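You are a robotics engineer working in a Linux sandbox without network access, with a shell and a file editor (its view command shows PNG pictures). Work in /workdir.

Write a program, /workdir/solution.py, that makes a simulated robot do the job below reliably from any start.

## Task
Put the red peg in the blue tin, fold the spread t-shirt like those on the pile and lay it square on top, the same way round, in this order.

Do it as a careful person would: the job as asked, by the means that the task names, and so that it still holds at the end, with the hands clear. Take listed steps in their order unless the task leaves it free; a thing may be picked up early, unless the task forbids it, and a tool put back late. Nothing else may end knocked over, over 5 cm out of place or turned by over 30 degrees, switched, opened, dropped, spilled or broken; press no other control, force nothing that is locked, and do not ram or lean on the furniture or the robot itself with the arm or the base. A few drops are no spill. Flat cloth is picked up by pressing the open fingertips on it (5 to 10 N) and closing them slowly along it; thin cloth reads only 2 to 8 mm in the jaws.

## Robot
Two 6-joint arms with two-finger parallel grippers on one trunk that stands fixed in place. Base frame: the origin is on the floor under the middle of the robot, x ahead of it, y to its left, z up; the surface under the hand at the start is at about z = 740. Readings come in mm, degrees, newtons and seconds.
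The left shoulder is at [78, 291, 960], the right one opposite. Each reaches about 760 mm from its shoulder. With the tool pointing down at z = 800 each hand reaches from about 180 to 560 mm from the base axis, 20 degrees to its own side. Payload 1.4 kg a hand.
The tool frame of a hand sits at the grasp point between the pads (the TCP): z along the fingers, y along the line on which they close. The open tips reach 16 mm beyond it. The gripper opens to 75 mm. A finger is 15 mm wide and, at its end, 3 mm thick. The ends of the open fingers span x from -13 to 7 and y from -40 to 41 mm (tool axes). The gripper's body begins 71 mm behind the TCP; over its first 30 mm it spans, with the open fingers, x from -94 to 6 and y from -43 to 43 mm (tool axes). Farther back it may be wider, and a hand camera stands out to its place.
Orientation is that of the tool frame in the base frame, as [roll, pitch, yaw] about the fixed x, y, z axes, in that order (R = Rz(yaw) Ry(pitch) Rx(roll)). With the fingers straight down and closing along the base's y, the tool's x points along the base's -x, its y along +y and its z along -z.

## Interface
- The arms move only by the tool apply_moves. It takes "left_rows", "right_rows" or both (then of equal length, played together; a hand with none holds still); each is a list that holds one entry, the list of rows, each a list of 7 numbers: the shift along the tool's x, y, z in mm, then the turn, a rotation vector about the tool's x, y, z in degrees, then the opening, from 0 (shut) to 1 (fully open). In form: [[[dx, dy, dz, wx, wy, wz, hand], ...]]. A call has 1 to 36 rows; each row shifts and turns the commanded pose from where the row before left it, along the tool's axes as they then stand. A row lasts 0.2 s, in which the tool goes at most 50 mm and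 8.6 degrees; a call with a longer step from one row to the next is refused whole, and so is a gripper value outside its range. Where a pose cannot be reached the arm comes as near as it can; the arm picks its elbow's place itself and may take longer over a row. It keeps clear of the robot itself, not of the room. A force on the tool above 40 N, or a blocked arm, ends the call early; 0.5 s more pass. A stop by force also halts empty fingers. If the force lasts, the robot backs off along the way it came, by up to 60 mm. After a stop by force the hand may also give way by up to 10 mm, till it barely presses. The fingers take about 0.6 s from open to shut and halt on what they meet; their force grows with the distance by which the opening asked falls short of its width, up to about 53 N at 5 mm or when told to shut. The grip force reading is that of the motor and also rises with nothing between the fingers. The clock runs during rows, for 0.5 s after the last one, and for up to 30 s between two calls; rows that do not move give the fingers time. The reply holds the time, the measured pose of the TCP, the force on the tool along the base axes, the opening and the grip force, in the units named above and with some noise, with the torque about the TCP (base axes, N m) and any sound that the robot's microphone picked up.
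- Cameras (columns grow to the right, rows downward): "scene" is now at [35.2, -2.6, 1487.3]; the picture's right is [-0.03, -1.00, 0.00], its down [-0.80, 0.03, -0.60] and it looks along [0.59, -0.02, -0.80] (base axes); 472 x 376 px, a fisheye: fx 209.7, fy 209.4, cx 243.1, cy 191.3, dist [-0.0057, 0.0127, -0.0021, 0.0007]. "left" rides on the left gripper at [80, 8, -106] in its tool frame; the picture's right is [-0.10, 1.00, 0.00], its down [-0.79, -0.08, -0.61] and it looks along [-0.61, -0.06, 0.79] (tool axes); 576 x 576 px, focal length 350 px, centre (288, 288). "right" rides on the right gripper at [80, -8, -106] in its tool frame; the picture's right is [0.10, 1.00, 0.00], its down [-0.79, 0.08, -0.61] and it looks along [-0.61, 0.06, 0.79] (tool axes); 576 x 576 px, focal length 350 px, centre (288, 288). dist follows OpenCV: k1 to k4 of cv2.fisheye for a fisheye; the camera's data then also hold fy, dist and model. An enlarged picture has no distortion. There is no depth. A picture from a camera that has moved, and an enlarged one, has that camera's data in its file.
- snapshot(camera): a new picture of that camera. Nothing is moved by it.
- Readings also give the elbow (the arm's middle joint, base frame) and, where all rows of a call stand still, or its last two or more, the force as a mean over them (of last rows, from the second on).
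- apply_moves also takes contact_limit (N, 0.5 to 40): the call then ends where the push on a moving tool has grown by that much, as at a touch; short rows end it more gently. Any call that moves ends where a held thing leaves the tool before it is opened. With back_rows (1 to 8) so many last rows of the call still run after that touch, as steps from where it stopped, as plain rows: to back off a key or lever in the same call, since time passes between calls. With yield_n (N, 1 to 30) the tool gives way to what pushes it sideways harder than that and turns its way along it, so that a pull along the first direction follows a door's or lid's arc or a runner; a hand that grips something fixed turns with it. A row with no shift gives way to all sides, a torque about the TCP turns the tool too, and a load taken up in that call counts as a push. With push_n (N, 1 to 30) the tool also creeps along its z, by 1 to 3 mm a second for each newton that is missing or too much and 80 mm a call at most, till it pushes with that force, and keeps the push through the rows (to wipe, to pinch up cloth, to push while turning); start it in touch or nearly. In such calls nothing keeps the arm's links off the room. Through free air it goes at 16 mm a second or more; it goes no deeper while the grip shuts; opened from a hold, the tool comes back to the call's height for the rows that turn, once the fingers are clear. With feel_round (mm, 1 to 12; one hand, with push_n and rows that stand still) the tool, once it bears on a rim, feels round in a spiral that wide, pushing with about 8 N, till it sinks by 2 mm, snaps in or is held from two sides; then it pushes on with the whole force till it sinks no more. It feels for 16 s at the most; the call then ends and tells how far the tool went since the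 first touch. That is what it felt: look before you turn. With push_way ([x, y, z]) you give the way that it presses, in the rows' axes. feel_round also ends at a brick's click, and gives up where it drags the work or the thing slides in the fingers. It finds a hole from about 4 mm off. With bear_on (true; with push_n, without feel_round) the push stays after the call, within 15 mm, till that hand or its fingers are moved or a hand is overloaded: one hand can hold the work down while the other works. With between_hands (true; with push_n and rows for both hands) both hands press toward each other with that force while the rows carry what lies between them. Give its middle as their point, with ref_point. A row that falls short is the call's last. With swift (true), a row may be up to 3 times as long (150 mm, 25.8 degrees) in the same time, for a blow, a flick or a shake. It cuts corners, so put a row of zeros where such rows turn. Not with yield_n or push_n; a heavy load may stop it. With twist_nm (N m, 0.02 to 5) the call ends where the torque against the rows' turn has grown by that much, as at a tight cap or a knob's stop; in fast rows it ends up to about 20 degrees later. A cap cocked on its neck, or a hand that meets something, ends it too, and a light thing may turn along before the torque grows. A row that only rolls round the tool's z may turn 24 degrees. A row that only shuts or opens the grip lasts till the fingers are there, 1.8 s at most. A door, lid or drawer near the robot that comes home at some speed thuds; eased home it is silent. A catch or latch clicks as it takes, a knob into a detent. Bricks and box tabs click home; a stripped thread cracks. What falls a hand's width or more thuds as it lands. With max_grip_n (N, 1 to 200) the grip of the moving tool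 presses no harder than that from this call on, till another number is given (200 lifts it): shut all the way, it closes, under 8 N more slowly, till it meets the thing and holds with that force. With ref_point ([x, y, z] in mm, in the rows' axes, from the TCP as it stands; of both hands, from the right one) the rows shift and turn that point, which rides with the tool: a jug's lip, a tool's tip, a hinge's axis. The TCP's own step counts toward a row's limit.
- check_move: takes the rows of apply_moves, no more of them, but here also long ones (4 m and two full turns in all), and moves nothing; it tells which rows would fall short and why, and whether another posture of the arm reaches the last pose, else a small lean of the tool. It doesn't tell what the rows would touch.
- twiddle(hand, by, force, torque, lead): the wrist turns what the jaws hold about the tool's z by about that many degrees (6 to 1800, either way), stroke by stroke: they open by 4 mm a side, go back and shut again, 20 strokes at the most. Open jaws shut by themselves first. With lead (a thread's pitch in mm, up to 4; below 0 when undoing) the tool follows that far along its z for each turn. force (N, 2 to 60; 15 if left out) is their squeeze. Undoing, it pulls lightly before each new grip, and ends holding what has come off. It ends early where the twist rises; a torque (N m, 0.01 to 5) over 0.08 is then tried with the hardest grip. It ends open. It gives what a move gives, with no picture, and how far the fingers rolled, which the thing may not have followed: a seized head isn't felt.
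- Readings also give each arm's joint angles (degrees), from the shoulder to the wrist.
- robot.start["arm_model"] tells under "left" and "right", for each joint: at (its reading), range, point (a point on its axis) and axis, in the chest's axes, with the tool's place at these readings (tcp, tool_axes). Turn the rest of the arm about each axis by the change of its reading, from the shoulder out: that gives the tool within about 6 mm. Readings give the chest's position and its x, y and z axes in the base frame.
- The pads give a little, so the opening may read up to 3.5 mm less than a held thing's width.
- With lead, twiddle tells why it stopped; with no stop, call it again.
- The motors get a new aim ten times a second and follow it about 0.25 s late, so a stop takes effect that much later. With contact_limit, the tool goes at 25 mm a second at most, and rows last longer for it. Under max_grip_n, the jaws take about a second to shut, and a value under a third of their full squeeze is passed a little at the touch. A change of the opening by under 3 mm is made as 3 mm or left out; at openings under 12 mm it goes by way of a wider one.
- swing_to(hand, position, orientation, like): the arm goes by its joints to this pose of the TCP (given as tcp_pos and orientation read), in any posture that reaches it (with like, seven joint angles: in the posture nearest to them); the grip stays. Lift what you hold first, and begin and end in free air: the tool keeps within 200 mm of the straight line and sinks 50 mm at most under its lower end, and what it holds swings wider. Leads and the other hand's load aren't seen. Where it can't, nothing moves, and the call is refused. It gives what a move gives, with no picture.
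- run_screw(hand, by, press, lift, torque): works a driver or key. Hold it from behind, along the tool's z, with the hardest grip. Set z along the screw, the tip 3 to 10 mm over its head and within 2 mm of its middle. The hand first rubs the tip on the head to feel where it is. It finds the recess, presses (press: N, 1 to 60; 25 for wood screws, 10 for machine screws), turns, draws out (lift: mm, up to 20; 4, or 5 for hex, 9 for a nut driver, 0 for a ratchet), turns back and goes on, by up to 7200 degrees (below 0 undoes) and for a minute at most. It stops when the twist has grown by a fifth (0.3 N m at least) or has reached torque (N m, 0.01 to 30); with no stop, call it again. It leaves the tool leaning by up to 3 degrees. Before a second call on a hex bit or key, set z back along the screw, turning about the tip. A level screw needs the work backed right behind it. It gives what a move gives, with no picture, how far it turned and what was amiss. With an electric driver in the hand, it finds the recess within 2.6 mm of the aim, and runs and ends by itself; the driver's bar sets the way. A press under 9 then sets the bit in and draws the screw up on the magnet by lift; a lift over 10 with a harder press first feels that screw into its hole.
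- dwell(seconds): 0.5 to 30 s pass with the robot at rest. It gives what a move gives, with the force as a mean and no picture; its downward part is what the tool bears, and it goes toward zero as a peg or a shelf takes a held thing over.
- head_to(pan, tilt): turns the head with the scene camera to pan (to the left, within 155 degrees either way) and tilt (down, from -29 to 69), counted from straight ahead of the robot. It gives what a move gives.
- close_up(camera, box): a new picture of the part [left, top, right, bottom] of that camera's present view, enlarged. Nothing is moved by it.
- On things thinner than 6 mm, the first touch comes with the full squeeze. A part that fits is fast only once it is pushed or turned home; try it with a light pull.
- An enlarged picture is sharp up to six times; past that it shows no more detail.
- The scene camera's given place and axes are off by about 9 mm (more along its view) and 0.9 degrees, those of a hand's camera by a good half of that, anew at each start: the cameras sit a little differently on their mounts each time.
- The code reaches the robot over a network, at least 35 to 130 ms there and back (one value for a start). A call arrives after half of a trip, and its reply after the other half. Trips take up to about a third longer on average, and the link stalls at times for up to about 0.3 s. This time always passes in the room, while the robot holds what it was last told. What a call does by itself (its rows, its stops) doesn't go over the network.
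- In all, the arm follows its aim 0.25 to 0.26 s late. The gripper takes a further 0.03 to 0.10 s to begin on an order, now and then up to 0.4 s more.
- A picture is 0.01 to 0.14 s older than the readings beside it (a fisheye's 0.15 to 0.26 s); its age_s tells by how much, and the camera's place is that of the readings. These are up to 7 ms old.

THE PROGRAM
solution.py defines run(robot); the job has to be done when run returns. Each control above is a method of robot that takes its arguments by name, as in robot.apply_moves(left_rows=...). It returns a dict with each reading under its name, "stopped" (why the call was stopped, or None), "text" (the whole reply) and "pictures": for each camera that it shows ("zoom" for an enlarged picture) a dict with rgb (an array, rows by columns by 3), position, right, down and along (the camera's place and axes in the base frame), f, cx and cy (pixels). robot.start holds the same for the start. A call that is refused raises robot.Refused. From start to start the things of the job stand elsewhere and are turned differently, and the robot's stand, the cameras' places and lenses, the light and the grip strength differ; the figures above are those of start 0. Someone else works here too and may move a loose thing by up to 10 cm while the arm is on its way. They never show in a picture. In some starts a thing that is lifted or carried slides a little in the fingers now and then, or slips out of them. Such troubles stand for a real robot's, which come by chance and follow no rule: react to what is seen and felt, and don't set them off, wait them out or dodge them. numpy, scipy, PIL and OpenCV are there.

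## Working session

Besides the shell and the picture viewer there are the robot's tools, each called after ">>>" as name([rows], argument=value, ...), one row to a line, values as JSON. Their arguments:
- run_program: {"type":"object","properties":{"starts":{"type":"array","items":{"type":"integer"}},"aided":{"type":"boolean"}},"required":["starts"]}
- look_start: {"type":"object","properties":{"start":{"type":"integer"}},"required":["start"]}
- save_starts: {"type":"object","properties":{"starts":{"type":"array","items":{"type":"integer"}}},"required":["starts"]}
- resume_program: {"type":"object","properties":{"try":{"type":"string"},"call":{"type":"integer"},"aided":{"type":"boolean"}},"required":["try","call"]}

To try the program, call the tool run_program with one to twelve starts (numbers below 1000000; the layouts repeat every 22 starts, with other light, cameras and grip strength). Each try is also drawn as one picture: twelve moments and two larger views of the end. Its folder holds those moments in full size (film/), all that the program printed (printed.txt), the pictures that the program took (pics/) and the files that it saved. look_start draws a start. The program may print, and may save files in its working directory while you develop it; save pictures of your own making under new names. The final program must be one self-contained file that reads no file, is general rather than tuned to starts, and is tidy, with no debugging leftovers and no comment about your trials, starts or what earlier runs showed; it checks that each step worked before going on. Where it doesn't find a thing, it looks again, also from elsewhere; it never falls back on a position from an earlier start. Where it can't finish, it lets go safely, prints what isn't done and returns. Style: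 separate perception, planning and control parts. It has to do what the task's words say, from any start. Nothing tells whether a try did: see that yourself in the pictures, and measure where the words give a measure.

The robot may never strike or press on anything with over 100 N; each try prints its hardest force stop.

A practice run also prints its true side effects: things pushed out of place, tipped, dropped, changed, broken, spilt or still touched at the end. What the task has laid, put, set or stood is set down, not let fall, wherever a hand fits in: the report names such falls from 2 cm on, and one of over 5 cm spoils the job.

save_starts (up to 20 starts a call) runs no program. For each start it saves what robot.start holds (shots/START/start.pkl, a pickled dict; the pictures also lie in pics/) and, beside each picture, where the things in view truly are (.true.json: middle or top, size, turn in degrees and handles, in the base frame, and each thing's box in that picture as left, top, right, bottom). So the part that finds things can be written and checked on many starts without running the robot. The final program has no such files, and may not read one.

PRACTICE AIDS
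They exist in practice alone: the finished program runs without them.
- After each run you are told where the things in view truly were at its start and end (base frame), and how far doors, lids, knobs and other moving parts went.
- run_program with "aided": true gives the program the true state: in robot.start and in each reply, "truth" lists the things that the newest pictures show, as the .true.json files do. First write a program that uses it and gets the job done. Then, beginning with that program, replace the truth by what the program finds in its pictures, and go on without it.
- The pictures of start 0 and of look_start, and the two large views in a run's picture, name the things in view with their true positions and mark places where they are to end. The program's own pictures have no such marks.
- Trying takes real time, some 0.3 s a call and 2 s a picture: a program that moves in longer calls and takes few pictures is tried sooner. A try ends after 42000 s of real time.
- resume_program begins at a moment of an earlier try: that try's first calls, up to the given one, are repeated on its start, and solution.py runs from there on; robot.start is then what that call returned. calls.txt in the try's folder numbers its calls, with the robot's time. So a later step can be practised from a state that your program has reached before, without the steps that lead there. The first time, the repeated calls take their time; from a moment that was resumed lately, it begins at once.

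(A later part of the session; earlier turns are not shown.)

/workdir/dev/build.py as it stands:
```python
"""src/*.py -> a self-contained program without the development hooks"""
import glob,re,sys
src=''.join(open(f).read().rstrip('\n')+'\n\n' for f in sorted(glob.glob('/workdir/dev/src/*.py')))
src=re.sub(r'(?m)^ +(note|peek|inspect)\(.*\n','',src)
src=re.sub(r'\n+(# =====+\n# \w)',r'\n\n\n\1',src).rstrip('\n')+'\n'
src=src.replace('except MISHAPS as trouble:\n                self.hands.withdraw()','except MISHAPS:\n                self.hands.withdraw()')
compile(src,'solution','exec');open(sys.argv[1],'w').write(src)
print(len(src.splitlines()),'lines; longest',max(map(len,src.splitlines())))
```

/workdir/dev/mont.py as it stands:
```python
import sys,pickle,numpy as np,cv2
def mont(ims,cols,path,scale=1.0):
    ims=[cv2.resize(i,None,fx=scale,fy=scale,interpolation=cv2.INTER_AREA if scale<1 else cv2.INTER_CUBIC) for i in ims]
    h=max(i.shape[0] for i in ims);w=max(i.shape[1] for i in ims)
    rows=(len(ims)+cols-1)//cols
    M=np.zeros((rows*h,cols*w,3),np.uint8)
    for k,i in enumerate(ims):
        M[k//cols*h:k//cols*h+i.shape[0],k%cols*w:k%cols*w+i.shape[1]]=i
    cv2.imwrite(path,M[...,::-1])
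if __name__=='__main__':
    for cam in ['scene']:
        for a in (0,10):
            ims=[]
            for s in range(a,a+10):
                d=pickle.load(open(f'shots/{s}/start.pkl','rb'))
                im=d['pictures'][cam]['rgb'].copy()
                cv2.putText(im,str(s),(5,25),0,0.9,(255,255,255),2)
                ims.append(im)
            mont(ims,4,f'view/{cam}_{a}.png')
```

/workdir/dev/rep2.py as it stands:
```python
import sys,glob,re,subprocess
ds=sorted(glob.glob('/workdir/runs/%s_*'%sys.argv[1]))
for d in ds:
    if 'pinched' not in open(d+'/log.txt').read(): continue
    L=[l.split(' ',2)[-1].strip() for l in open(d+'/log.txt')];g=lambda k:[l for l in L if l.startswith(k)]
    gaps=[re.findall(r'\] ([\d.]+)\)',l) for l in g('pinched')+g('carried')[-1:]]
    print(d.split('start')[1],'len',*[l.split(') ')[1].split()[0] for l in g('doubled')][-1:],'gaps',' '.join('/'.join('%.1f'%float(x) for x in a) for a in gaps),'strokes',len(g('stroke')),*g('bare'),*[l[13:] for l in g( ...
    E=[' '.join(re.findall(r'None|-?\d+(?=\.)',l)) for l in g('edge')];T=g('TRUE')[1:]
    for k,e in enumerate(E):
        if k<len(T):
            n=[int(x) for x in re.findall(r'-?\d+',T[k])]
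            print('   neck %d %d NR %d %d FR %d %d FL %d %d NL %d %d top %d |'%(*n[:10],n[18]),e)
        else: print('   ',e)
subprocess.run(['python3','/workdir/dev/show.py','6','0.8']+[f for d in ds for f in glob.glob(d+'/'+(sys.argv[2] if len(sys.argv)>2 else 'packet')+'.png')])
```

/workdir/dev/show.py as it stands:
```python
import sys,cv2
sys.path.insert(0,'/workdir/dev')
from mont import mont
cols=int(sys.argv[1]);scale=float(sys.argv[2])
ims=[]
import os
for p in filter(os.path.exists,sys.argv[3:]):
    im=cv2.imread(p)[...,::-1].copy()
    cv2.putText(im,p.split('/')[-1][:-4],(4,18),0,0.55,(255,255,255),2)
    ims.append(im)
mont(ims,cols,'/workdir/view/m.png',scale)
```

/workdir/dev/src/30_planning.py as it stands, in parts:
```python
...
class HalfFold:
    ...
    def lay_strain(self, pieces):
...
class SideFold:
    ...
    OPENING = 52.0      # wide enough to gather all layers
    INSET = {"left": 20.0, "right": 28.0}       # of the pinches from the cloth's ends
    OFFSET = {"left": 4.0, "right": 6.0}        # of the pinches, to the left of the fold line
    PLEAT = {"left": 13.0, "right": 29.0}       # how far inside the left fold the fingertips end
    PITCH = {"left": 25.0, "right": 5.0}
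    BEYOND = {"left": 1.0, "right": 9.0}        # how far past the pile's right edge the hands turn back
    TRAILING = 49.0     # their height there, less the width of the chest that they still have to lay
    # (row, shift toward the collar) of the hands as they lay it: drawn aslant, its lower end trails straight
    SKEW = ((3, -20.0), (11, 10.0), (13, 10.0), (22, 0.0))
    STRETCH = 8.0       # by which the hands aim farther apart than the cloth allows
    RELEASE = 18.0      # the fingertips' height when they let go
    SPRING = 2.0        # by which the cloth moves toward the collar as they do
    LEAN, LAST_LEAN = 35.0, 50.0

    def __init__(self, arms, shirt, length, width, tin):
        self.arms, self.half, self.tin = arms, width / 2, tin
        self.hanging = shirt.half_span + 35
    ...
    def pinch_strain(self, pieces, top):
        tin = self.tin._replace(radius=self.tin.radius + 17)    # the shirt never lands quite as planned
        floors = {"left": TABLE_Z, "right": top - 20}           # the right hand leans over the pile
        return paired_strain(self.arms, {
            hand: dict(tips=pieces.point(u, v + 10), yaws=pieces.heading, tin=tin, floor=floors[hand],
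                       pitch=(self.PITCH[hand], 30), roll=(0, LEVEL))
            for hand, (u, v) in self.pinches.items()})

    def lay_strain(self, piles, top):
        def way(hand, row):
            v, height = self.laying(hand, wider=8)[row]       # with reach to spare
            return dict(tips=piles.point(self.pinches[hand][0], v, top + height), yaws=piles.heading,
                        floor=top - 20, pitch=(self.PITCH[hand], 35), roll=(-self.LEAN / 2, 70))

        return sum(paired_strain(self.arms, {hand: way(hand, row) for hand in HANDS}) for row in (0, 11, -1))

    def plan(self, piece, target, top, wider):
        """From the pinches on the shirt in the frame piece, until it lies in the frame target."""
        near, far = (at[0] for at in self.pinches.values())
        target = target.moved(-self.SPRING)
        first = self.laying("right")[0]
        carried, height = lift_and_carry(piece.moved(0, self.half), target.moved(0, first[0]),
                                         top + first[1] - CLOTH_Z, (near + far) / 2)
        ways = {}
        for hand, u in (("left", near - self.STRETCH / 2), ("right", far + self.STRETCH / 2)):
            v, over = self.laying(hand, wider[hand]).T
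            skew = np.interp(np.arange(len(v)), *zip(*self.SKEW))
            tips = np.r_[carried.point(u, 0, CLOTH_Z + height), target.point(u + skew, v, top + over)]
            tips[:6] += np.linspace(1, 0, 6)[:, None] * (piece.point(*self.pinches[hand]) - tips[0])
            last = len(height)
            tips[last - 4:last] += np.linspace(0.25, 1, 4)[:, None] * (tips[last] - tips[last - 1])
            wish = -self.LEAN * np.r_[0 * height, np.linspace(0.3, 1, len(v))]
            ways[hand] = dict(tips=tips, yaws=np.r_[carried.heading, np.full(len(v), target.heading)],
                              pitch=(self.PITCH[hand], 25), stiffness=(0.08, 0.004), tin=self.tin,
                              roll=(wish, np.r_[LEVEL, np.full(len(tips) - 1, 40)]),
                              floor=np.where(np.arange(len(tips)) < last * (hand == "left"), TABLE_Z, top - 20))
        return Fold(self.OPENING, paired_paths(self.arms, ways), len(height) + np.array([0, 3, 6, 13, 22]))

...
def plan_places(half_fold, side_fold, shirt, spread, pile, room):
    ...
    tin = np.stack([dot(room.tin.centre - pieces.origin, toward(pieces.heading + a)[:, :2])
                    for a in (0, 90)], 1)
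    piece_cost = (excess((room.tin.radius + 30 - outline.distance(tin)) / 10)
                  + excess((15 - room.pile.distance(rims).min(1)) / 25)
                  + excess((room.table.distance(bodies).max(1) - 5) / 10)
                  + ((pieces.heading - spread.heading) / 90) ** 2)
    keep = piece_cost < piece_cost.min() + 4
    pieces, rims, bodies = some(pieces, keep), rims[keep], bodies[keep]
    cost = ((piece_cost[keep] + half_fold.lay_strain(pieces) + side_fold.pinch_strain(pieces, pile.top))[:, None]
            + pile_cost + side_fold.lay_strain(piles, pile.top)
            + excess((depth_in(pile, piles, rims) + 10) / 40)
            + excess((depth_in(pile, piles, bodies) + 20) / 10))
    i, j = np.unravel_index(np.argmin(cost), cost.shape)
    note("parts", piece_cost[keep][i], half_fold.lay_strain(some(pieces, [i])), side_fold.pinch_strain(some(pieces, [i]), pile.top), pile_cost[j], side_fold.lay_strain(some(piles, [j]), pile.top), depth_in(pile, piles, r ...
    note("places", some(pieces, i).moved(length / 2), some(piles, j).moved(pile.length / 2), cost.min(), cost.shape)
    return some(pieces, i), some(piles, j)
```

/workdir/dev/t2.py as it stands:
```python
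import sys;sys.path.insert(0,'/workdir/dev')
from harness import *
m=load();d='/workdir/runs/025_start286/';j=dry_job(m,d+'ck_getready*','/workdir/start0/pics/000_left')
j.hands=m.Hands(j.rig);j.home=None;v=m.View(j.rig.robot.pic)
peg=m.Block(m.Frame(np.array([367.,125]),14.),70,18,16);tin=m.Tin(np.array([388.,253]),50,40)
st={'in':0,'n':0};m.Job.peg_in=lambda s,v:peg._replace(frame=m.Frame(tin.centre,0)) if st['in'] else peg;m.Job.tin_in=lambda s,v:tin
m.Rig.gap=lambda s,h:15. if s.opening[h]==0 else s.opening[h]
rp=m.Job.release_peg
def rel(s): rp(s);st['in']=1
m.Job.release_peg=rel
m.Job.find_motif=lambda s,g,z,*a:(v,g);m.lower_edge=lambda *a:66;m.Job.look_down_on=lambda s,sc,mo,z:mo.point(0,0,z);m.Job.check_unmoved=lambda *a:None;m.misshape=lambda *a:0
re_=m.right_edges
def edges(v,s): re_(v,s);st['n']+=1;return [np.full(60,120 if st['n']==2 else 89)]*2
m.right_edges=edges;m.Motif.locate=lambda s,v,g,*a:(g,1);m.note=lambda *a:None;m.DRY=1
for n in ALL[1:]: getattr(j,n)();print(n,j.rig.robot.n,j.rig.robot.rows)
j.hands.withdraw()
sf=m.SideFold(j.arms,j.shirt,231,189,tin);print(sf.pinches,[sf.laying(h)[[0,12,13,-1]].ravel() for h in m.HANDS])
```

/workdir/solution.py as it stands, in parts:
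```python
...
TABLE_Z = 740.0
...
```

```bash
cd /workdir; cp dev/built_v2.py solution.py; python3 dev/rep2.py 039 packet
```

```text
510 len 228.1 gaps 2.5/2.9 4.6/7.3 3.8/4.4 strokes 7 bare 88.0 off [-1.2 -1.9] -4.5 0.92
   neck 93 -12 NR -134 -96 FR 83 -101 FL 110 40 NL -111 80 top 823 | 29 30 30 25 28 29
   neck 94 -9 NR -117 -90 FR 91 -86 FL 111 42 NL -111 80 top 829 | 19 21 21 4 7 12
   neck 96 -10 NR -118 -92 FR 90 -93 FL 111 43 NL -111 81 top 826 | 23 24 25 16 19 21
   neck 99 -9 NR -118 -92 FR 90 -97 FL 87 89 NL -107 89 top 825 | 22 24 25 18 19 21
   neck 98 -9 NR -115 -96 FR 90 -98 FL 89 90 NL -105 91 top 813 | 24 25 25 18 19 22
514 len 231.9 gaps 2.5/2.9 6.2/5.3 5.9/4.5 strokes 8 bare 88.0 off [  8. -16.] -0.50 0.95
   neck 105 -12 NR -111 -95 FR 102 -91 FL 118 40 NL -104 79 top 828 | 25 28 30 14 18 20
   neck 103 -13 NR -121 -104 FR 102 -95 FL 117 37 NL -107 77 top 826 | 30 33 34 19 22 25
   neck 104 -15 NR -114 -98 FR 112 -86 FL 117 37 NL -112 72 top 820 | 23 25 27 14 16 18
   neck 106 -10 NR -116 -96 FR 106 -87 FL 96 78 NL -108 79 top 815 | 23 25 27 11 15 18
   neck 107 -11 NR -113 -97 FR 112 -82 FL 93 86 NL -108 79 top 812 | 23 26 27 13 16 18
515 len 229.0 gaps 2.4/3.2 7.1/5.3 6.1/4.8 strokes 4 bare 89.0 off [-0.5 -5. ] -5.0 0.95
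   neck 99 -13 NR -115 -111 FR 89 -101 FL 113 41 NL -108 75 top 822 | 29 32 33 21 23 24
   neck 98 -11 NR -119 -106 FR 93 -91 FL 114 40 NL -106 75 top 817 | 20 23 26 11 13 15
   neck 97 -11 NR -116 -100 FR 94 -92 FL 88 66 NL -107 72 top 818 | 21 23 24 16 17 18
   neck 99 -8 NR -117 -98 FR 89 -95 FL 89 83 NL -109 77 top 814 | 19 21 22 13 15 17
   neck 99 -9 NR -117 -102 FR 88 -97 FL 90 85 NL -109 77 top 813 | 22 23 23 16 17 18
516 len 230.4 gaps 2.8/3.2 7.2/6.8 3.8/4.4 strokes 7 bare 90.0 off [ 4.  -8.9] -3.0 0.91
   neck 97 -12 NR -118 -95 FR 101 -82 FL 98 56 NL -117 77 top 829 | 24 27 28 11 15 18
   neck 99 -9 NR -118 -99 FR 100 -87 FL 99 59 NL -118 73 top 825 | 25 28 29 9 10 16
   neck 97 -8 NR -119 -107 FR 102 -87 FL 97 55 NL -118 75 top 820 | 24 27 29 11 12 16
   neck 103 -4 NR -117 -100 FR 102 -84 FL 88 90 NL -112 87 top 814 | 21 23 25 9 11 15
   neck 103 -4 NR -115 -102 FR 102 -84 FL 89 93 NL -112 87 top 810 | 23 25 26 11 14 17
517 len 229.2 gaps 2.6/3.3 6.9/6.6 3.6/6.3 strokes 11 bare 89.0 off [1.3 2.9] -8.0 0.93
   neck 100 -2 NR -116 -85 FR 105 -79 FL 114 50 NL -113 83 top 827 | 17 19 20 10 15 18
   neck 101 -4 NR -114 -110 FR 103 -92 FL 113 48 NL -113 81 top 828 | 31 32 33 20 24 26
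   neck 95 -11 NR -132 -95 FR 84 -100 FL 112 41 NL -114 78 top 827 | 26 27 28 20 21 23
   neck 99 -4 NR -132 -87 FR 86 -95 FL 94 92 NL -100 101 top 814 | 18 19 20 15 16 17
   neck 99 -6 NR -132 -87 FR 86 -95 FL 90 100 NL -100 103 top 812 | 20 21 22 16 18 19
519 len 224.1 gaps 2.6/3.5 6.7/7.0 5.8/6.4 strokes 6 bare 88.0 off [ -0.1 -10. ] -6.5 0.96
   neck 95 -16 NR -124 -95 FR 95 -87 FL 87 68 NL -109 82 top 827 | 21 22 24 11 13 16
   neck 96 -19 NR -123 -94 FR 94 -89 FL 89 65 NL -109 81 top 821 | 18 19 19 9 11 13
   neck 98 -18 NR -119 -96 FR 97 -89 FL 90 66 NL -109 81 top 823 | 18 18 18 13 15 16
   neck 98 -13 NR -120 -90 FR 92 -90 FL 83 83 NL -107 89 top 822 | 15 15 16 10 12 14
   neck 97 -13 NR -116 -98 FR 91 -90 FL 77 94 NL -107 87 top 812 | 17 17 18 10 12 14
520 len 234.8 gaps 2.0/3.2 4.8/7.2 4.0/4.8 strokes 6 bare 89.0 off [1.2 1.9] -6.0 0.91
   neck 96 -15 NR -116 -85 FR 89 -103 FL 111 34 NL -115 75 top 834 | 24 26 26 27 28 28
   neck 104 -9 NR -122 -77 FR 91 -98 FL 94 88 NL -102 96 top 823 | 16 19 21 23 23 24
   neck 104 -10 NR -116 -86 FR 92 -99 FL 89 97 NL -102 97 top 814 | 18 22 24 25 25 26
521 len 222.7 gaps 2.6/2.3 6.9/6.9 4.0/4.0 strokes 7 bare 89.0 off [ 7. -5.] 0.00 0.94
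   neck 97 -8 NR -112 -83 FR 95 -88 FL 83 76 NL -113 77 top 830 | 21 22 22 10 14 17
   neck 96 -4 NR -109 -91 FR 97 -85 FL 109 47 NL -114 75 top 828 | 22 23 24 6 7 14
   neck 96 -4 NR -107 -94 FR 103 -80 FL 84 70 NL -114 78 top 824 | 25 26 27 12 18 20
   neck 104 1 NR -110 -80 FR 105 -80 FL 90 90 NL -99 96 top 826 | 20 24 25 13 17 19
   neck 104 1 NR -103 -89 FR 101 -88 FL 92 90 NL -99 96 top 816 | 21 24 26 13 19 20
522 len 236.0 gaps 3.1/3.1 7.4/7.1 4.7/4.7 strokes 8 bare 88.0 off [-3.4 -3.7] -6.0 0.95
   neck 93 -11 NR -132 -94 FR 86 -119 FL 104 30 NL -126 83 top 836 | 28 32 35 40 42 43
   neck 94 -9 NR -119 -101 FR 99 -83 FL 106 34 NL -126 81 top 831 | 22 26 27 10 13 16
   neck 91 -13 NR -134 -96 FR 91 -92 FL 106 33 NL -128 78 top 829 | 23 25 28 16 17 19
   neck 95 -7 NR -134 -86 FR 93 -88 FL 91 79 NL -118 97 top 816 | 19 20 21 13 14 15
   neck 95 -9 NR -133 -88 FR 93 -87 FL 92 80 NL -116 99 top 812 | 19 20 21 14 15 16
523 len 231.9 gaps 2.3/2.1 4.1/6.6 3.7/6.2 strokes 7 bare 89.0 off [  7.1 -11. ] 2.00 0.95
   neck 103 -7 NR -108 -81 FR 105 -94 FL 117 45 NL -112 77 top 827 | 16 19 20 20 21 22
   neck 110 -2 NR -105 -80 FR 107 -93 FL 91 92 NL -104 87 top 828 | 13 19 21 20 21 22
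   neck 110 -4 NR -105 -85 FR 106 -96 FL 94 92 NL -105 89 top 817 | 16 20 24 22 23 24
524 len 232.7 gaps 2.6/3.4 6.5/6.5 5.7/6.2 strokes 7 bare 89.0 off [ 3.4 -5.4] -4.5 0.92
   neck 99 -11 NR -110 -100 FR 103 -77 FL 114 42 NL -115 77 top 838 | 25 26 26 6 9 14
   neck 100 -11 NR -111 -101 FR 94 -98 FL 114 42 NL -116 76 top 832 | 28 29 31 13 15 17
   neck 103 -8 NR -117 -95 FR 100 -89 FL 117 44 NL -115 74 top 826 | 26 27 28 13 13 14
   neck 103 -5 NR -118 -89 FR 101 -86 FL 88 92 NL -112 84 top 824 | 23 25 26 12 13 17
   neck 103 -6 NR -118 -91 FR 101 -87 FL 90 93 NL -112 84 top 818 | 24 26 27 14 16 20
525 len 226.8 gaps 2.3/3.0 4.8/4.7 4.2/4.2 strokes 8 bare 89.0 off [11. -3.] 0.00 0.96
   neck 104 -1 NR -102 -87 FR 105 -91 FL 98 64 NL -111 79 top 840 | 19 25 26 18 21 23
   neck 109 1 NR -101 -87 FR 106 -89 FL 101 81 NL -102 94 top 841 | 17 22 22 16 18 20
   neck 109 1 NR -100 -90 FR 106 -89 FL 98 89 NL -101 95 top 824 | 18 23 24 18 19 21
```

View /workdir/view/m.png

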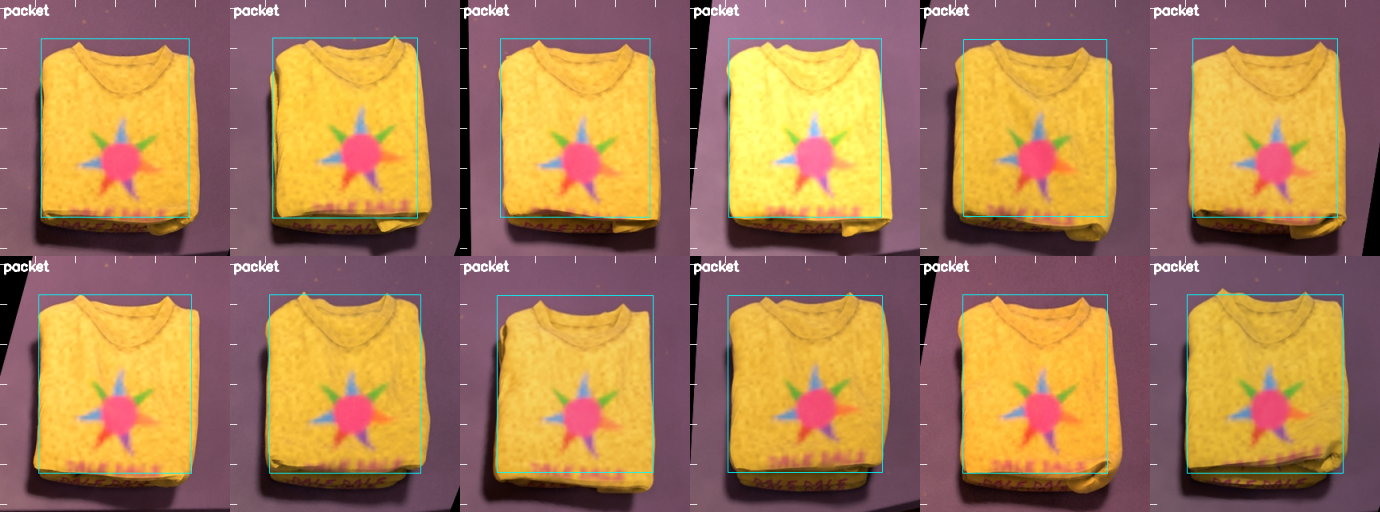

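```bash
cd /workdir; ls runs/039_start517 runs/039_start517/film; python3 dev/show.py 3 1.5 runs/039_start{517,522,524,525,514,516}/final.png; for n in 035 036; do echo $n; for d in runs/${n}_*; do grep TRUE $d/log.txt 2>/dev/null | tail -1 | cut -d' ' -f3-30 | cut -c1-110; done; done
```

```text
runs/039_start517:
calls.log
calls.txt
ck_checklaid_382.2.pkl
ck_fetchpile_264.2.pkl
ck_foldhalf_194.1.pkl
ck_foldsides_355.2.pkl
ck_getready_119.8.pkl
ck_pegtotin_150.6.pkl
ck_returnpile_465.1.pkl
ck_smoothlaid_380.9.pkl
film
film.png
final.png
held304.png
held321.png
held338.png
held354.png
held380.png
log.txt
packet.png
pics
piece.png
pile.png
printed.txt
solution.py
track.txt

runs/039_start517/film:
00_0s.png
01_22s.png
02_55s.png
03_81s.png
04_104s.png
05_134s.png
06_181s.png
07_219s.png
08_264s.png
09_321s.png
10_380s.png
11_465s.png
035
TRUE neck (98 -3) NR FR FL NL ((-86 -111) (93 -92) (75 103) (-112 87)) own ((66 48) (63 3) (-13 34) (5 -19)) 8
TRUE neck (101 -10) NR FR FL NL ((-92 -110) (92 -97) (84 89) (-107 82)) own ((85 7) (52 6) (-11 43) (8 -50)) 8
TRUE neck (107 -3) NR FR FL NL ((-105 -115) (100 -94) (88 101) (-97 96)) own ((97 48) (42 -14) (-14 24) (24 -2
TRUE neck (103 0) NR FR FL NL ((-88 -121) (92 -101) (89 97) (-109 87)) own ((82 18) (41 5) (2 32) (5 -38)) 819
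TRUE neck (106 -10) NR FR FL NL ((-125 -75) (95 -99) (91 86) (-113 88)) own ((67 16) (28 19) (14 19) (15 -32))
TRUE neck (109 -6) NR FR FL NL ((-124 -80) (104 -88) (94 92) (-105 95)) own ((79 19) (31 18) (0 59) (11 -36)) 
TRUE neck (108 -10) NR FR FL NL ((-108 -110) (100 -100) (96 89) (-105 91)) own ((85 23) (32 1) (2 36) (19 -35)
TRUE neck (110 -1) NR FR FL NL ((-113 -82) (98 -98) (97 95) (-98 97)) own ((87 25) (56 -2) (14 40) (13 -32)) 8
TRUE neck (113 6) NR FR FL NL ((-103 -96) (116 -74) (86 110) (-98 90)) own ((87 93) (49 29) (9 66) (36 0)) 818
TRUE neck (107 -5) NR FR FL NL ((-101 -111) (105 -96) (84 99) (-103 97)) own ((82 32) (43 9) (11 49) (7 -30)) 
TRUE neck (105 -8) NR FR FL NL ((-116 -88) (104 -90) (89 90) (-112 86)) own ((80 20) (36 18) (-5 53) (12 -39))
TRUE neck (107 1) NR FR FL NL ((-98 -115) (91 -109) (85 106) (-100 97)) own ((93 36) (60 -35) (7 13) (26 -31))
036
TRUE neck (99 -5) NR FR FL NL ((-121 -84) (90 -96) (81 99) (-106 93)) own ((90 36) (52 2) (-7 52) (10 -33)) 81
TRUE neck (97 -12) NR FR FL NL ((-116 -95) (88 -103) (86 84) (-103 92)) own ((87 20) (61 -4) (-1 41) (3 -41)) 
TRUE neck (101 1) NR FR FL NL ((-111 -91) (92 -97) (91 101) (-106 85)) own ((102 58) (66 0) (6 38) (25 -34)) 8
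TRUE neck (110 6) NR FR FL NL ((-96 -75) (106 -85) (91 103) (-98 96)) own ((97 54) (80 1) (13 53) (23 -33)) 81
TRUE neck (108 -9) NR FR FL NL ((-117 -90) (98 -91) (89 97) (-105 79)) own ((96 33) (62 -5) (-11 29) (30 -44))
TRUE neck (116 4) NR FR FL NL ((-97 -82) (109 -106) (93 104) (-96 87)) own ((93 37) (76 -20) (38 32) (21 -32))
TRUE neck (105 -6) NR FR FL NL ((-122 -84) (94 -97) (94 93) (-97 101)) own ((95 34) (50 -1) (5 52) (15 -40)) 8
TRUE neck (104 4) NR FR FL NL ((-88 -94) (101 -96) (83 100) (-106 96)) own ((81 34) (66 -10) (14 43) (17 -34))
TRUE neck (108 3) NR FR FL NL ((-116 -85) (102 -93) (96 92) (-105 98)) own ((84 24) (59 1) (20 51) (8 -39)) 81
TRUE neck (101 -5) NR FR FL NL ((-116 -86) (83 -102) (104 84) (-99 95)) own ((95 21) (77 -26) (-1 37) (12 -39)
TRUE neck (96 -6) NR FR FL NL ((-115 -94) (88 -104) (84 97) (-102 94)) own ((83 33) (51 -12) (4 32) (21 -36)) 
TRUE neck (103 -7) NR FR FL NL ((-116 -92) (94 -107) (88 94) (-101 94)) own ((90 26) (56 -11) (16 33) (15 -40)
```

View /workdir/view/m.png

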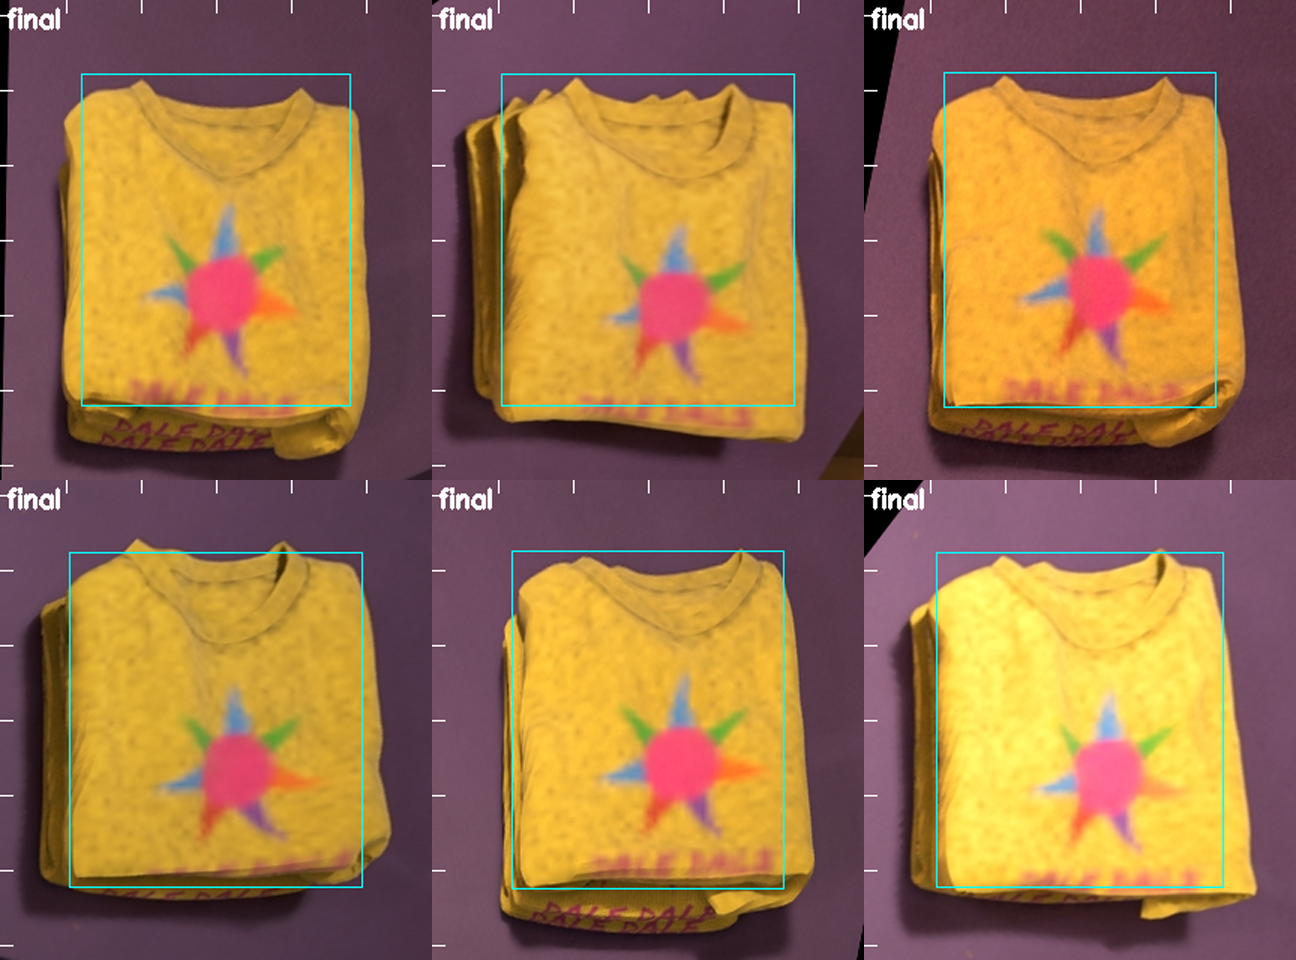

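```bash
cd /workdir; cat dev/exp38.py | head -60; for d in runs/038_*; do echo $d $(grep -i -m1 -E 'variant|EXP' $d/log.txt | cut -d' ' -f3-); grep TRUE $d/log.txt | tail -n +2 | cut -d' ' -f4-30 | sed 's/NR FR FL NL//; s/own.*//' | head -6 | tr '\n' '|' | cut -c1-400; echo; done 2>&1 | head -40
```

```text
import sys; sys.path.insert(0,'/workdir/dev')
from harness import *
def run(robot):
    m=load();n=start_number();UP=m.UP
    errors=m.Job.fold_errors;plan=m.SideFold.plan;paired=m.paired_paths;carry=m.Hands.carry
    lays=['a base']+(['b yaw+','c yaw-','d high','e diag','f pitch'] if n%2 else ['f pitch','e diag','d high','c yaw-','b yaw+'])+['g base']
    st=dict(now=lays.pop(0),side=None)
    def varied(arms,ways):
        if st['side'] is not None:
            k=st['now'];L=ways['left'];N=len(L['tips']);r=np.arange(N)-(N-25)
            on=np.interp(r,[-5,-1,17,23],[0,1,1,0])
            if 'yaw' in k: L['yaws']=L['yaws']+on*(20 if '+' in k else -20)
            if 'high' in k: L['tips']=L['tips']+np.interp(r,[-5,-1,9,13],[0,18,18,0])[:,None]*UP
            if 'diag' in k:
                for w in ways.values(): w['tips']=w['tips']+np.interp(r,[-5,-1,3,11],[0,-35,-35,0])[:,None]*m.toward(st['side'].heading)
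            if 'pitch' in k:
                ways['right']['pitch']=(-15,np.where(r>-4,12,25));L['pitch']=(np.where(r>-4,5,25),np.where(r>-4,12,25))
        P=paired(arms,ways)
        if st['side'] is not None:
            m.note('pitches',st['now'],[[int(np.degrees(np.arcsin(p.axes[i][:,2]@m.toward(ways[h]['yaws'][i])))) for i in (0,-25,-22,-18,-14,-1)] for h,p in P.items()],[float(arms[h].solve(p)[1].min()) for h,p in P.items()])
        return P
    def planned(s,piece,target,top,wider):
        st['side']=target;st['piece']=piece;return plan(s,piece,target,top,dict(left=0,right=0))
    def carried(s,fold,start=3):
        if start==3 and len(fold.stops)==5:
            s.rig.follow({h:m.part(p,np.s_[3:21]) for h,p in fold.paths.items()});start=21
            T=np.array([s.rig.pose(h).tip for h in m.HANDS]);line=m.unit(T[1]-T[0]);U,H=np.meshgrid(np.arange(-90,290,1.2),np.arange(40,-380,-1.2))
            P=T[0]+U[...,None]*line+H[...,None]*UP;v=m.JOB.eyes.scene(P[::30,::30].reshape(-1,3),0);uv=np.float32(v.pixels(P)-.5)
            cv2.imwrite('hang.png',cv2.remap(m.LAST,uv[...,0],uv[...,1],1)[...,::-1])
        carry(s,fold,start)
    def fold_sides(s):
        s.track_pile(s.pile.frame);bare=np.median(np.concatenate(s.pile_edges()));m.inspect(s);length,print_at=s.find_doubled();m.note('bare',bare);st['bare']=bare
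        sf=m.SideFold(s.arms,s.shirt,length,2*(bare+m.ROUNDING),s.tin);target=s.pile.frame.moved((s.pile.length-length)/2)
        fold=sf.plan(s.doubled,target,s.pile.top,0);s.hands.hover(fold.paths,fold.opening)
        with s.hands.holding(fold,m.ALL_LAYERS):
            s.hands.carry(fold)
            while True:
                s.fold_errors(bare);m.note('was',st['now'])
                if not lays: break
                st['now']=lays.pop(0);new=sf.plan(s.doubled,target,s.pile.top,0)
                try: s.rig.solve(new.paths)
                except m.Trouble: m.note('unreachable');st['now']=st['now'][0]+' none';new=sf.plan(s.doubled,target,s.pile.top,0)
                s.hands.go_back(fold,fold.stops[0]);fold=new;s.hands.carry(fold,fold.stops[0]-1)
        s.laid=target.moved(print_at);s.hands.let_go(['left'])
        s.rig.follow({'right':sf.leaning_over(s.rig.aimed('right'),target)});s.hands.let_go(['right'])
    def wipe(s):
        F=s.pile.frame.moved(s.pile.length/2);arm=s.arms['right'];rig=s.rig
        m.peek(s,F,True,160,.9,'packet',s.pile.top+17,s.pile)
        for k,h in enumerate((17,11)):
            tips=F.point(np.linspace(-55,-100,7),np.linspace(-55,-62,7),s.pile.top+h)
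            path=m.hand_path(arm,tips,np.full(7,F.heading),pitch=(20,15),roll=(0,m.LEVEL),floor=s.pile.top)
            rig.travel({'right':m.above(arm,m.part(path,0),65)},30);rig.travel({'right':m.part(path,0)},rows=4);a=rig.held_up('right')
            rig.follow({'right':path});m.note('wipe',h,a,rig.held_up('right'),rig.reading['right_contact_force'],F.local(rig.pose('right').tip))
            rig.travel({'right':m.above(arm,m.part(path,-1),65)},rows=3);s.hands.park('right')
            m.peek(s,F,True,160,.9,'wiped%d'%k,s.pile.top+17,s.pile);m.inspect(s)
    m.Job.fold_sides=fold_sides;m.Job.wipe=wipe;m.SideFold.plan=planned;m.paired_paths=varied;m.Hands.carry=carried
    if robot is None: return m
    steps(m,robot,ALL[:6]+['wipe'])
runs/038_start378
neck (107 -4)  ((-113 -88) (108 -101) (116 39) (-109 73)) |neck (103 -7)  ((-114 -98) (106 -86) (114 46) (-111 80)) |neck (109 1)  ((-104 -113) (110 -89) (115 42) (-108 76)) |neck (107 -3)  ((-99 -122) (105 -104) (114 44) (-109 77)) |neck (107 -4)  ((-87 -112) (101 -105) (116 42) (-106 78)) |neck (109 -4)  ((-101 -123) (103 -105) (117 40) (-115 69)) |

runs/038_start426
neck (109 -6)  ((-113 -57) (104 -106) (109 41) (-106 81)) |neck (103 -12)  ((-118 -89) (90 -93) (115 37) (-111 80)) |neck (111 -2)  ((-105 -94) (109 -93) (113 45) (-108 76)) |neck (110 1)  ((-107 -92) (109 -98) (88 69) (-107 79)) |neck (109 -2)  ((-105 -92) (111 -98) (113 43) (-110 76)) |neck (112 0)  ((-106 -89) (118 -89) (90 65) (-108 71)) |

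runs/038_start429
neck (104 -2)  ((-93 -88) (106 -92) (114 49) (-117 77)) |neck (105 -8)  ((-97 -95) (103 -109) (114 42) (-114 74)) |neck (103 -5)  ((-86 -97) (111 -84) (114 48) (-119 70)) |neck (102 -10)  ((-89 -105) (110 -85) (113 41) (-115 73)) |neck (104 -2)  ((-93 -108) (115 -80) (113 48) (-118 70)) |neck (99 -10)  ((-109 -96) (94 -101) (111 44) (-112 79)) |

runs/038_start431
neck (95 -14)  ((-118 -84) (91 -92) (112 38) (-110 80)) |neck (97 -11)  ((-110 -95) (88 -96) (114 39) (-115 75)) |neck (98 -12)  ((-117 -91) (93 -90) (100 52) (-112 76)) |neck (93 -16)  ((-134 -85) (81 -95) (100 52) (-110 80)) |neck (90 -18)  ((-129 -92) (85 -88) (97 50) (-111 77)) |neck (81 -21)  ((-133 -83) (70 -101) (90 58) (-121 78)) |

runs/038_start434
neck (97 -2)  ((-117 -76) (93 -102) (109 51) (-119 78)) |neck (91 -3)  ((-129 -94) (87 -94) (106 50) (-117 85)) |neck (97 6)  ((-114 -114) (98 -92) (109 54) (-120 78)) |neck (98 1)  ((-112 -112) (96 -97) (110 51) (-116 80)) |neck (94 -1)  ((-95 -106) (90 -98) (107 52) (-123 76)) |neck (99 3)  ((-91 -115) (97 -98) (111 54) (-118 76)) |

runs/038_start448
neck (95 -8)  ((-121 -68) (84 -104) (107 39) (-113 82)) |neck (93 -2)  ((-113 -83) (90 -91) (109 50) (-114 89)) |neck (99 2)  ((-122 -69) (97 -87) (111 50) (-113 81)) |neck (101 0)  ((-112 -85) (95 -89) (112 48) (-113 81)) |neck (99 7)  ((-122 -65) (98 -90) (110 55) (-116 78)) |neck (102 0)  ((-112 -93) (99 -89) (109 47) (-110 83)) |

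runs/038_start461
neck (98 -17)  ((-117 -65) (82 -105) (114 35) (-112 78)) |neck (107 -8)  ((-119 -73) (100 -94) (116 41) (-106 80)) |neck (100 -17)  ((-119 -65) (96 -98) (116 36) (-111 78)) |neck (103 -13)  ((-123 -70) (98 -89) (117 39) (-110 76)) |neck (100 -10)  ((-115 -87) (99 -88) (116 40) (-111 78)) |neck (95 -16)  ((-130 -76) (92 -92) (114 36) (-107 80)) |

runs/038_start470
neck (56 -31)  ((-176 -119) (71 -84) (40 61) (-158 61)) |neck (48 -35)  ((-206 -121) (45 -104) (47 56) (-160 74)) |neck (51 -33)  ((-203 -131) (50 -86) (46 55) (-158 63)) |neck (56 -30)  ((-200 -122) (70 -84) (49 57) (-153 63)) |neck (52 -30)  ((-190 -136) (69 -82) (48 56) (-158 65)) |neck (54 -34)  ((-189 -153) (47 -109) (50 52) (-156 66)) |

runs/038_start471
neck (100 -14)  ((-108 -80) (100 -105) (96 64) (-100 72)) |neck (105 -7)  ((-106 -74) (107 -99) (96 66) (-89 84)) |neck (98 -16)  ((-119 -80) (100 -98) (97 65) (-99 75)) |neck (101 -13)  ((-118 -86) (103 -95) (97 64) (-102 73)) |neck (103 -11)  ((-103 -102) (109 -89) (95 61) (-104 71)) |neck (101 -7)  ((-101 -102) (106 -97) (96 64) (-106 71)) |

runs/038_start472
neck (105 -10)  ((-115 -97) (97 -108) (114 41) (-107 77)) |neck (102 -5)  ((-115 -103) (99 -95) (114 46) (-111 76)) |neck (109 -3)  ((-105 -109) (115 -82) (118 45) (-105 76)) |neck (110 -6)  ((-109 -102) (109 -97) (119 44) (-104 79)) |neck (106 -7)  ((-100 -89) (108 -95) (118 45) (-110 76)) |neck (111 -8)  ((-94 -81) (102 -107) (117 42) (-103 78)) |

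runs/038_start492
neck (109 -5)  ((-107 -89) (104 -113) (116 43) (-111 74)) |neck (102 -8)  ((-117 -100) (100 -99) (118 44) (-112 82)) |neck (110 4)  ((-103 -106) (116 -83) (116 54) (-114 72)) |neck (106 -4)  ((-112 -114) (105 -96) (115 46) (-113 74)) |neck (104 -5)  ((-99 -111) (100 -93) (115 49) (-115 74)) |neck (103 -9)  ((-103 -52) (94 -108) (113 42) (-104 79)) |

runs/038_start494
neck (106 -9)  ((-76 -105) (107 -96) (103 63) (-107 73)) |neck (101 -6)  ((-97 -96) (102 -87) (97 70) (-104 84)) |neck (109 2)  ((-85 -108) (117 -87) (99 63) (-105 75)) |neck (107 0)  ((-92 -117) (113 -80) (99 64) (-104 76)) |neck (105 0)  ((-92 -83) (110 -89) (97 64) (-109 75)) |neck (110 4)  ((-84 -89) (112 -94) (116 43) (-102 81)) |
```

```bash
cd /workdir; cp -r dev/src dev/old10; python3 - <<'E'
f='dev/src/30_planning.py';s=open(f).read()
def sub(a,b):
    global s
    assert s.count(a)==1,a
    s=s.replace(a,b)
sub("SKEW = ((3, -20.0), (11, 10.0), (13, 10.0), (22, 0.0))","SKEW = ((3, -14.0), (11, 12.0), (13, 12.0), (22, 0.0))")
sub("""            wish = -self.LEAN * np.r_[0 * height, np.linspace(0.3, 1, len(v))]
""","""            wish = -self.LEAN * np.r_[0 * height, np.linspace(0.3, 1, len(v))]
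            over_table = np.arange(len(tips)) < (last if hand == "left" else 0)
""")
sub("floor=np.where(np.arange(len(tips)) < last * (hand == \"left\"), TABLE_Z, top - 20))","floor=np.where(over_table, TABLE_Z, top - 20))")
sub("""    cost = ((piece_cost[keep] + half_fold.lay_strain(pieces) + side_fold.pinch_strain(pieces, pile.top))[:, None]
            + pile_cost + side_fold.lay_strain(piles, pile.top)
""","""    folding = half_fold.lay_strain(pieces) + side_fold.pinch_strain(pieces, pile.top)
    cost = ((piece_cost[keep] + folding)[:, None] + pile_cost + side_fold.lay_strain(piles, pile.top)
""")
open(f,'w').write(s)
E
python3 dev/t2.py | tail -3; python3 dev/build.py dev/built_v2.py; cp dev/built_v2.py solution.py; grep -n -E "note\(|peek\(|inspect\(|truth|open\(" solution.py
```

```text
check_laid 113 748
return_pile 131 901
{'left': (20.0, 98.5), 'right': (168.62519270370996, 100.5)} [array([121.5, 375.1, -87.5, 197. , -79.5, 169. ,  81.5,  18. ]), array([113.5, 357.9, -95.5, 179.8, -87.5, 151.8,  64.3,  18. ])]
1899 lines; longest 110
```

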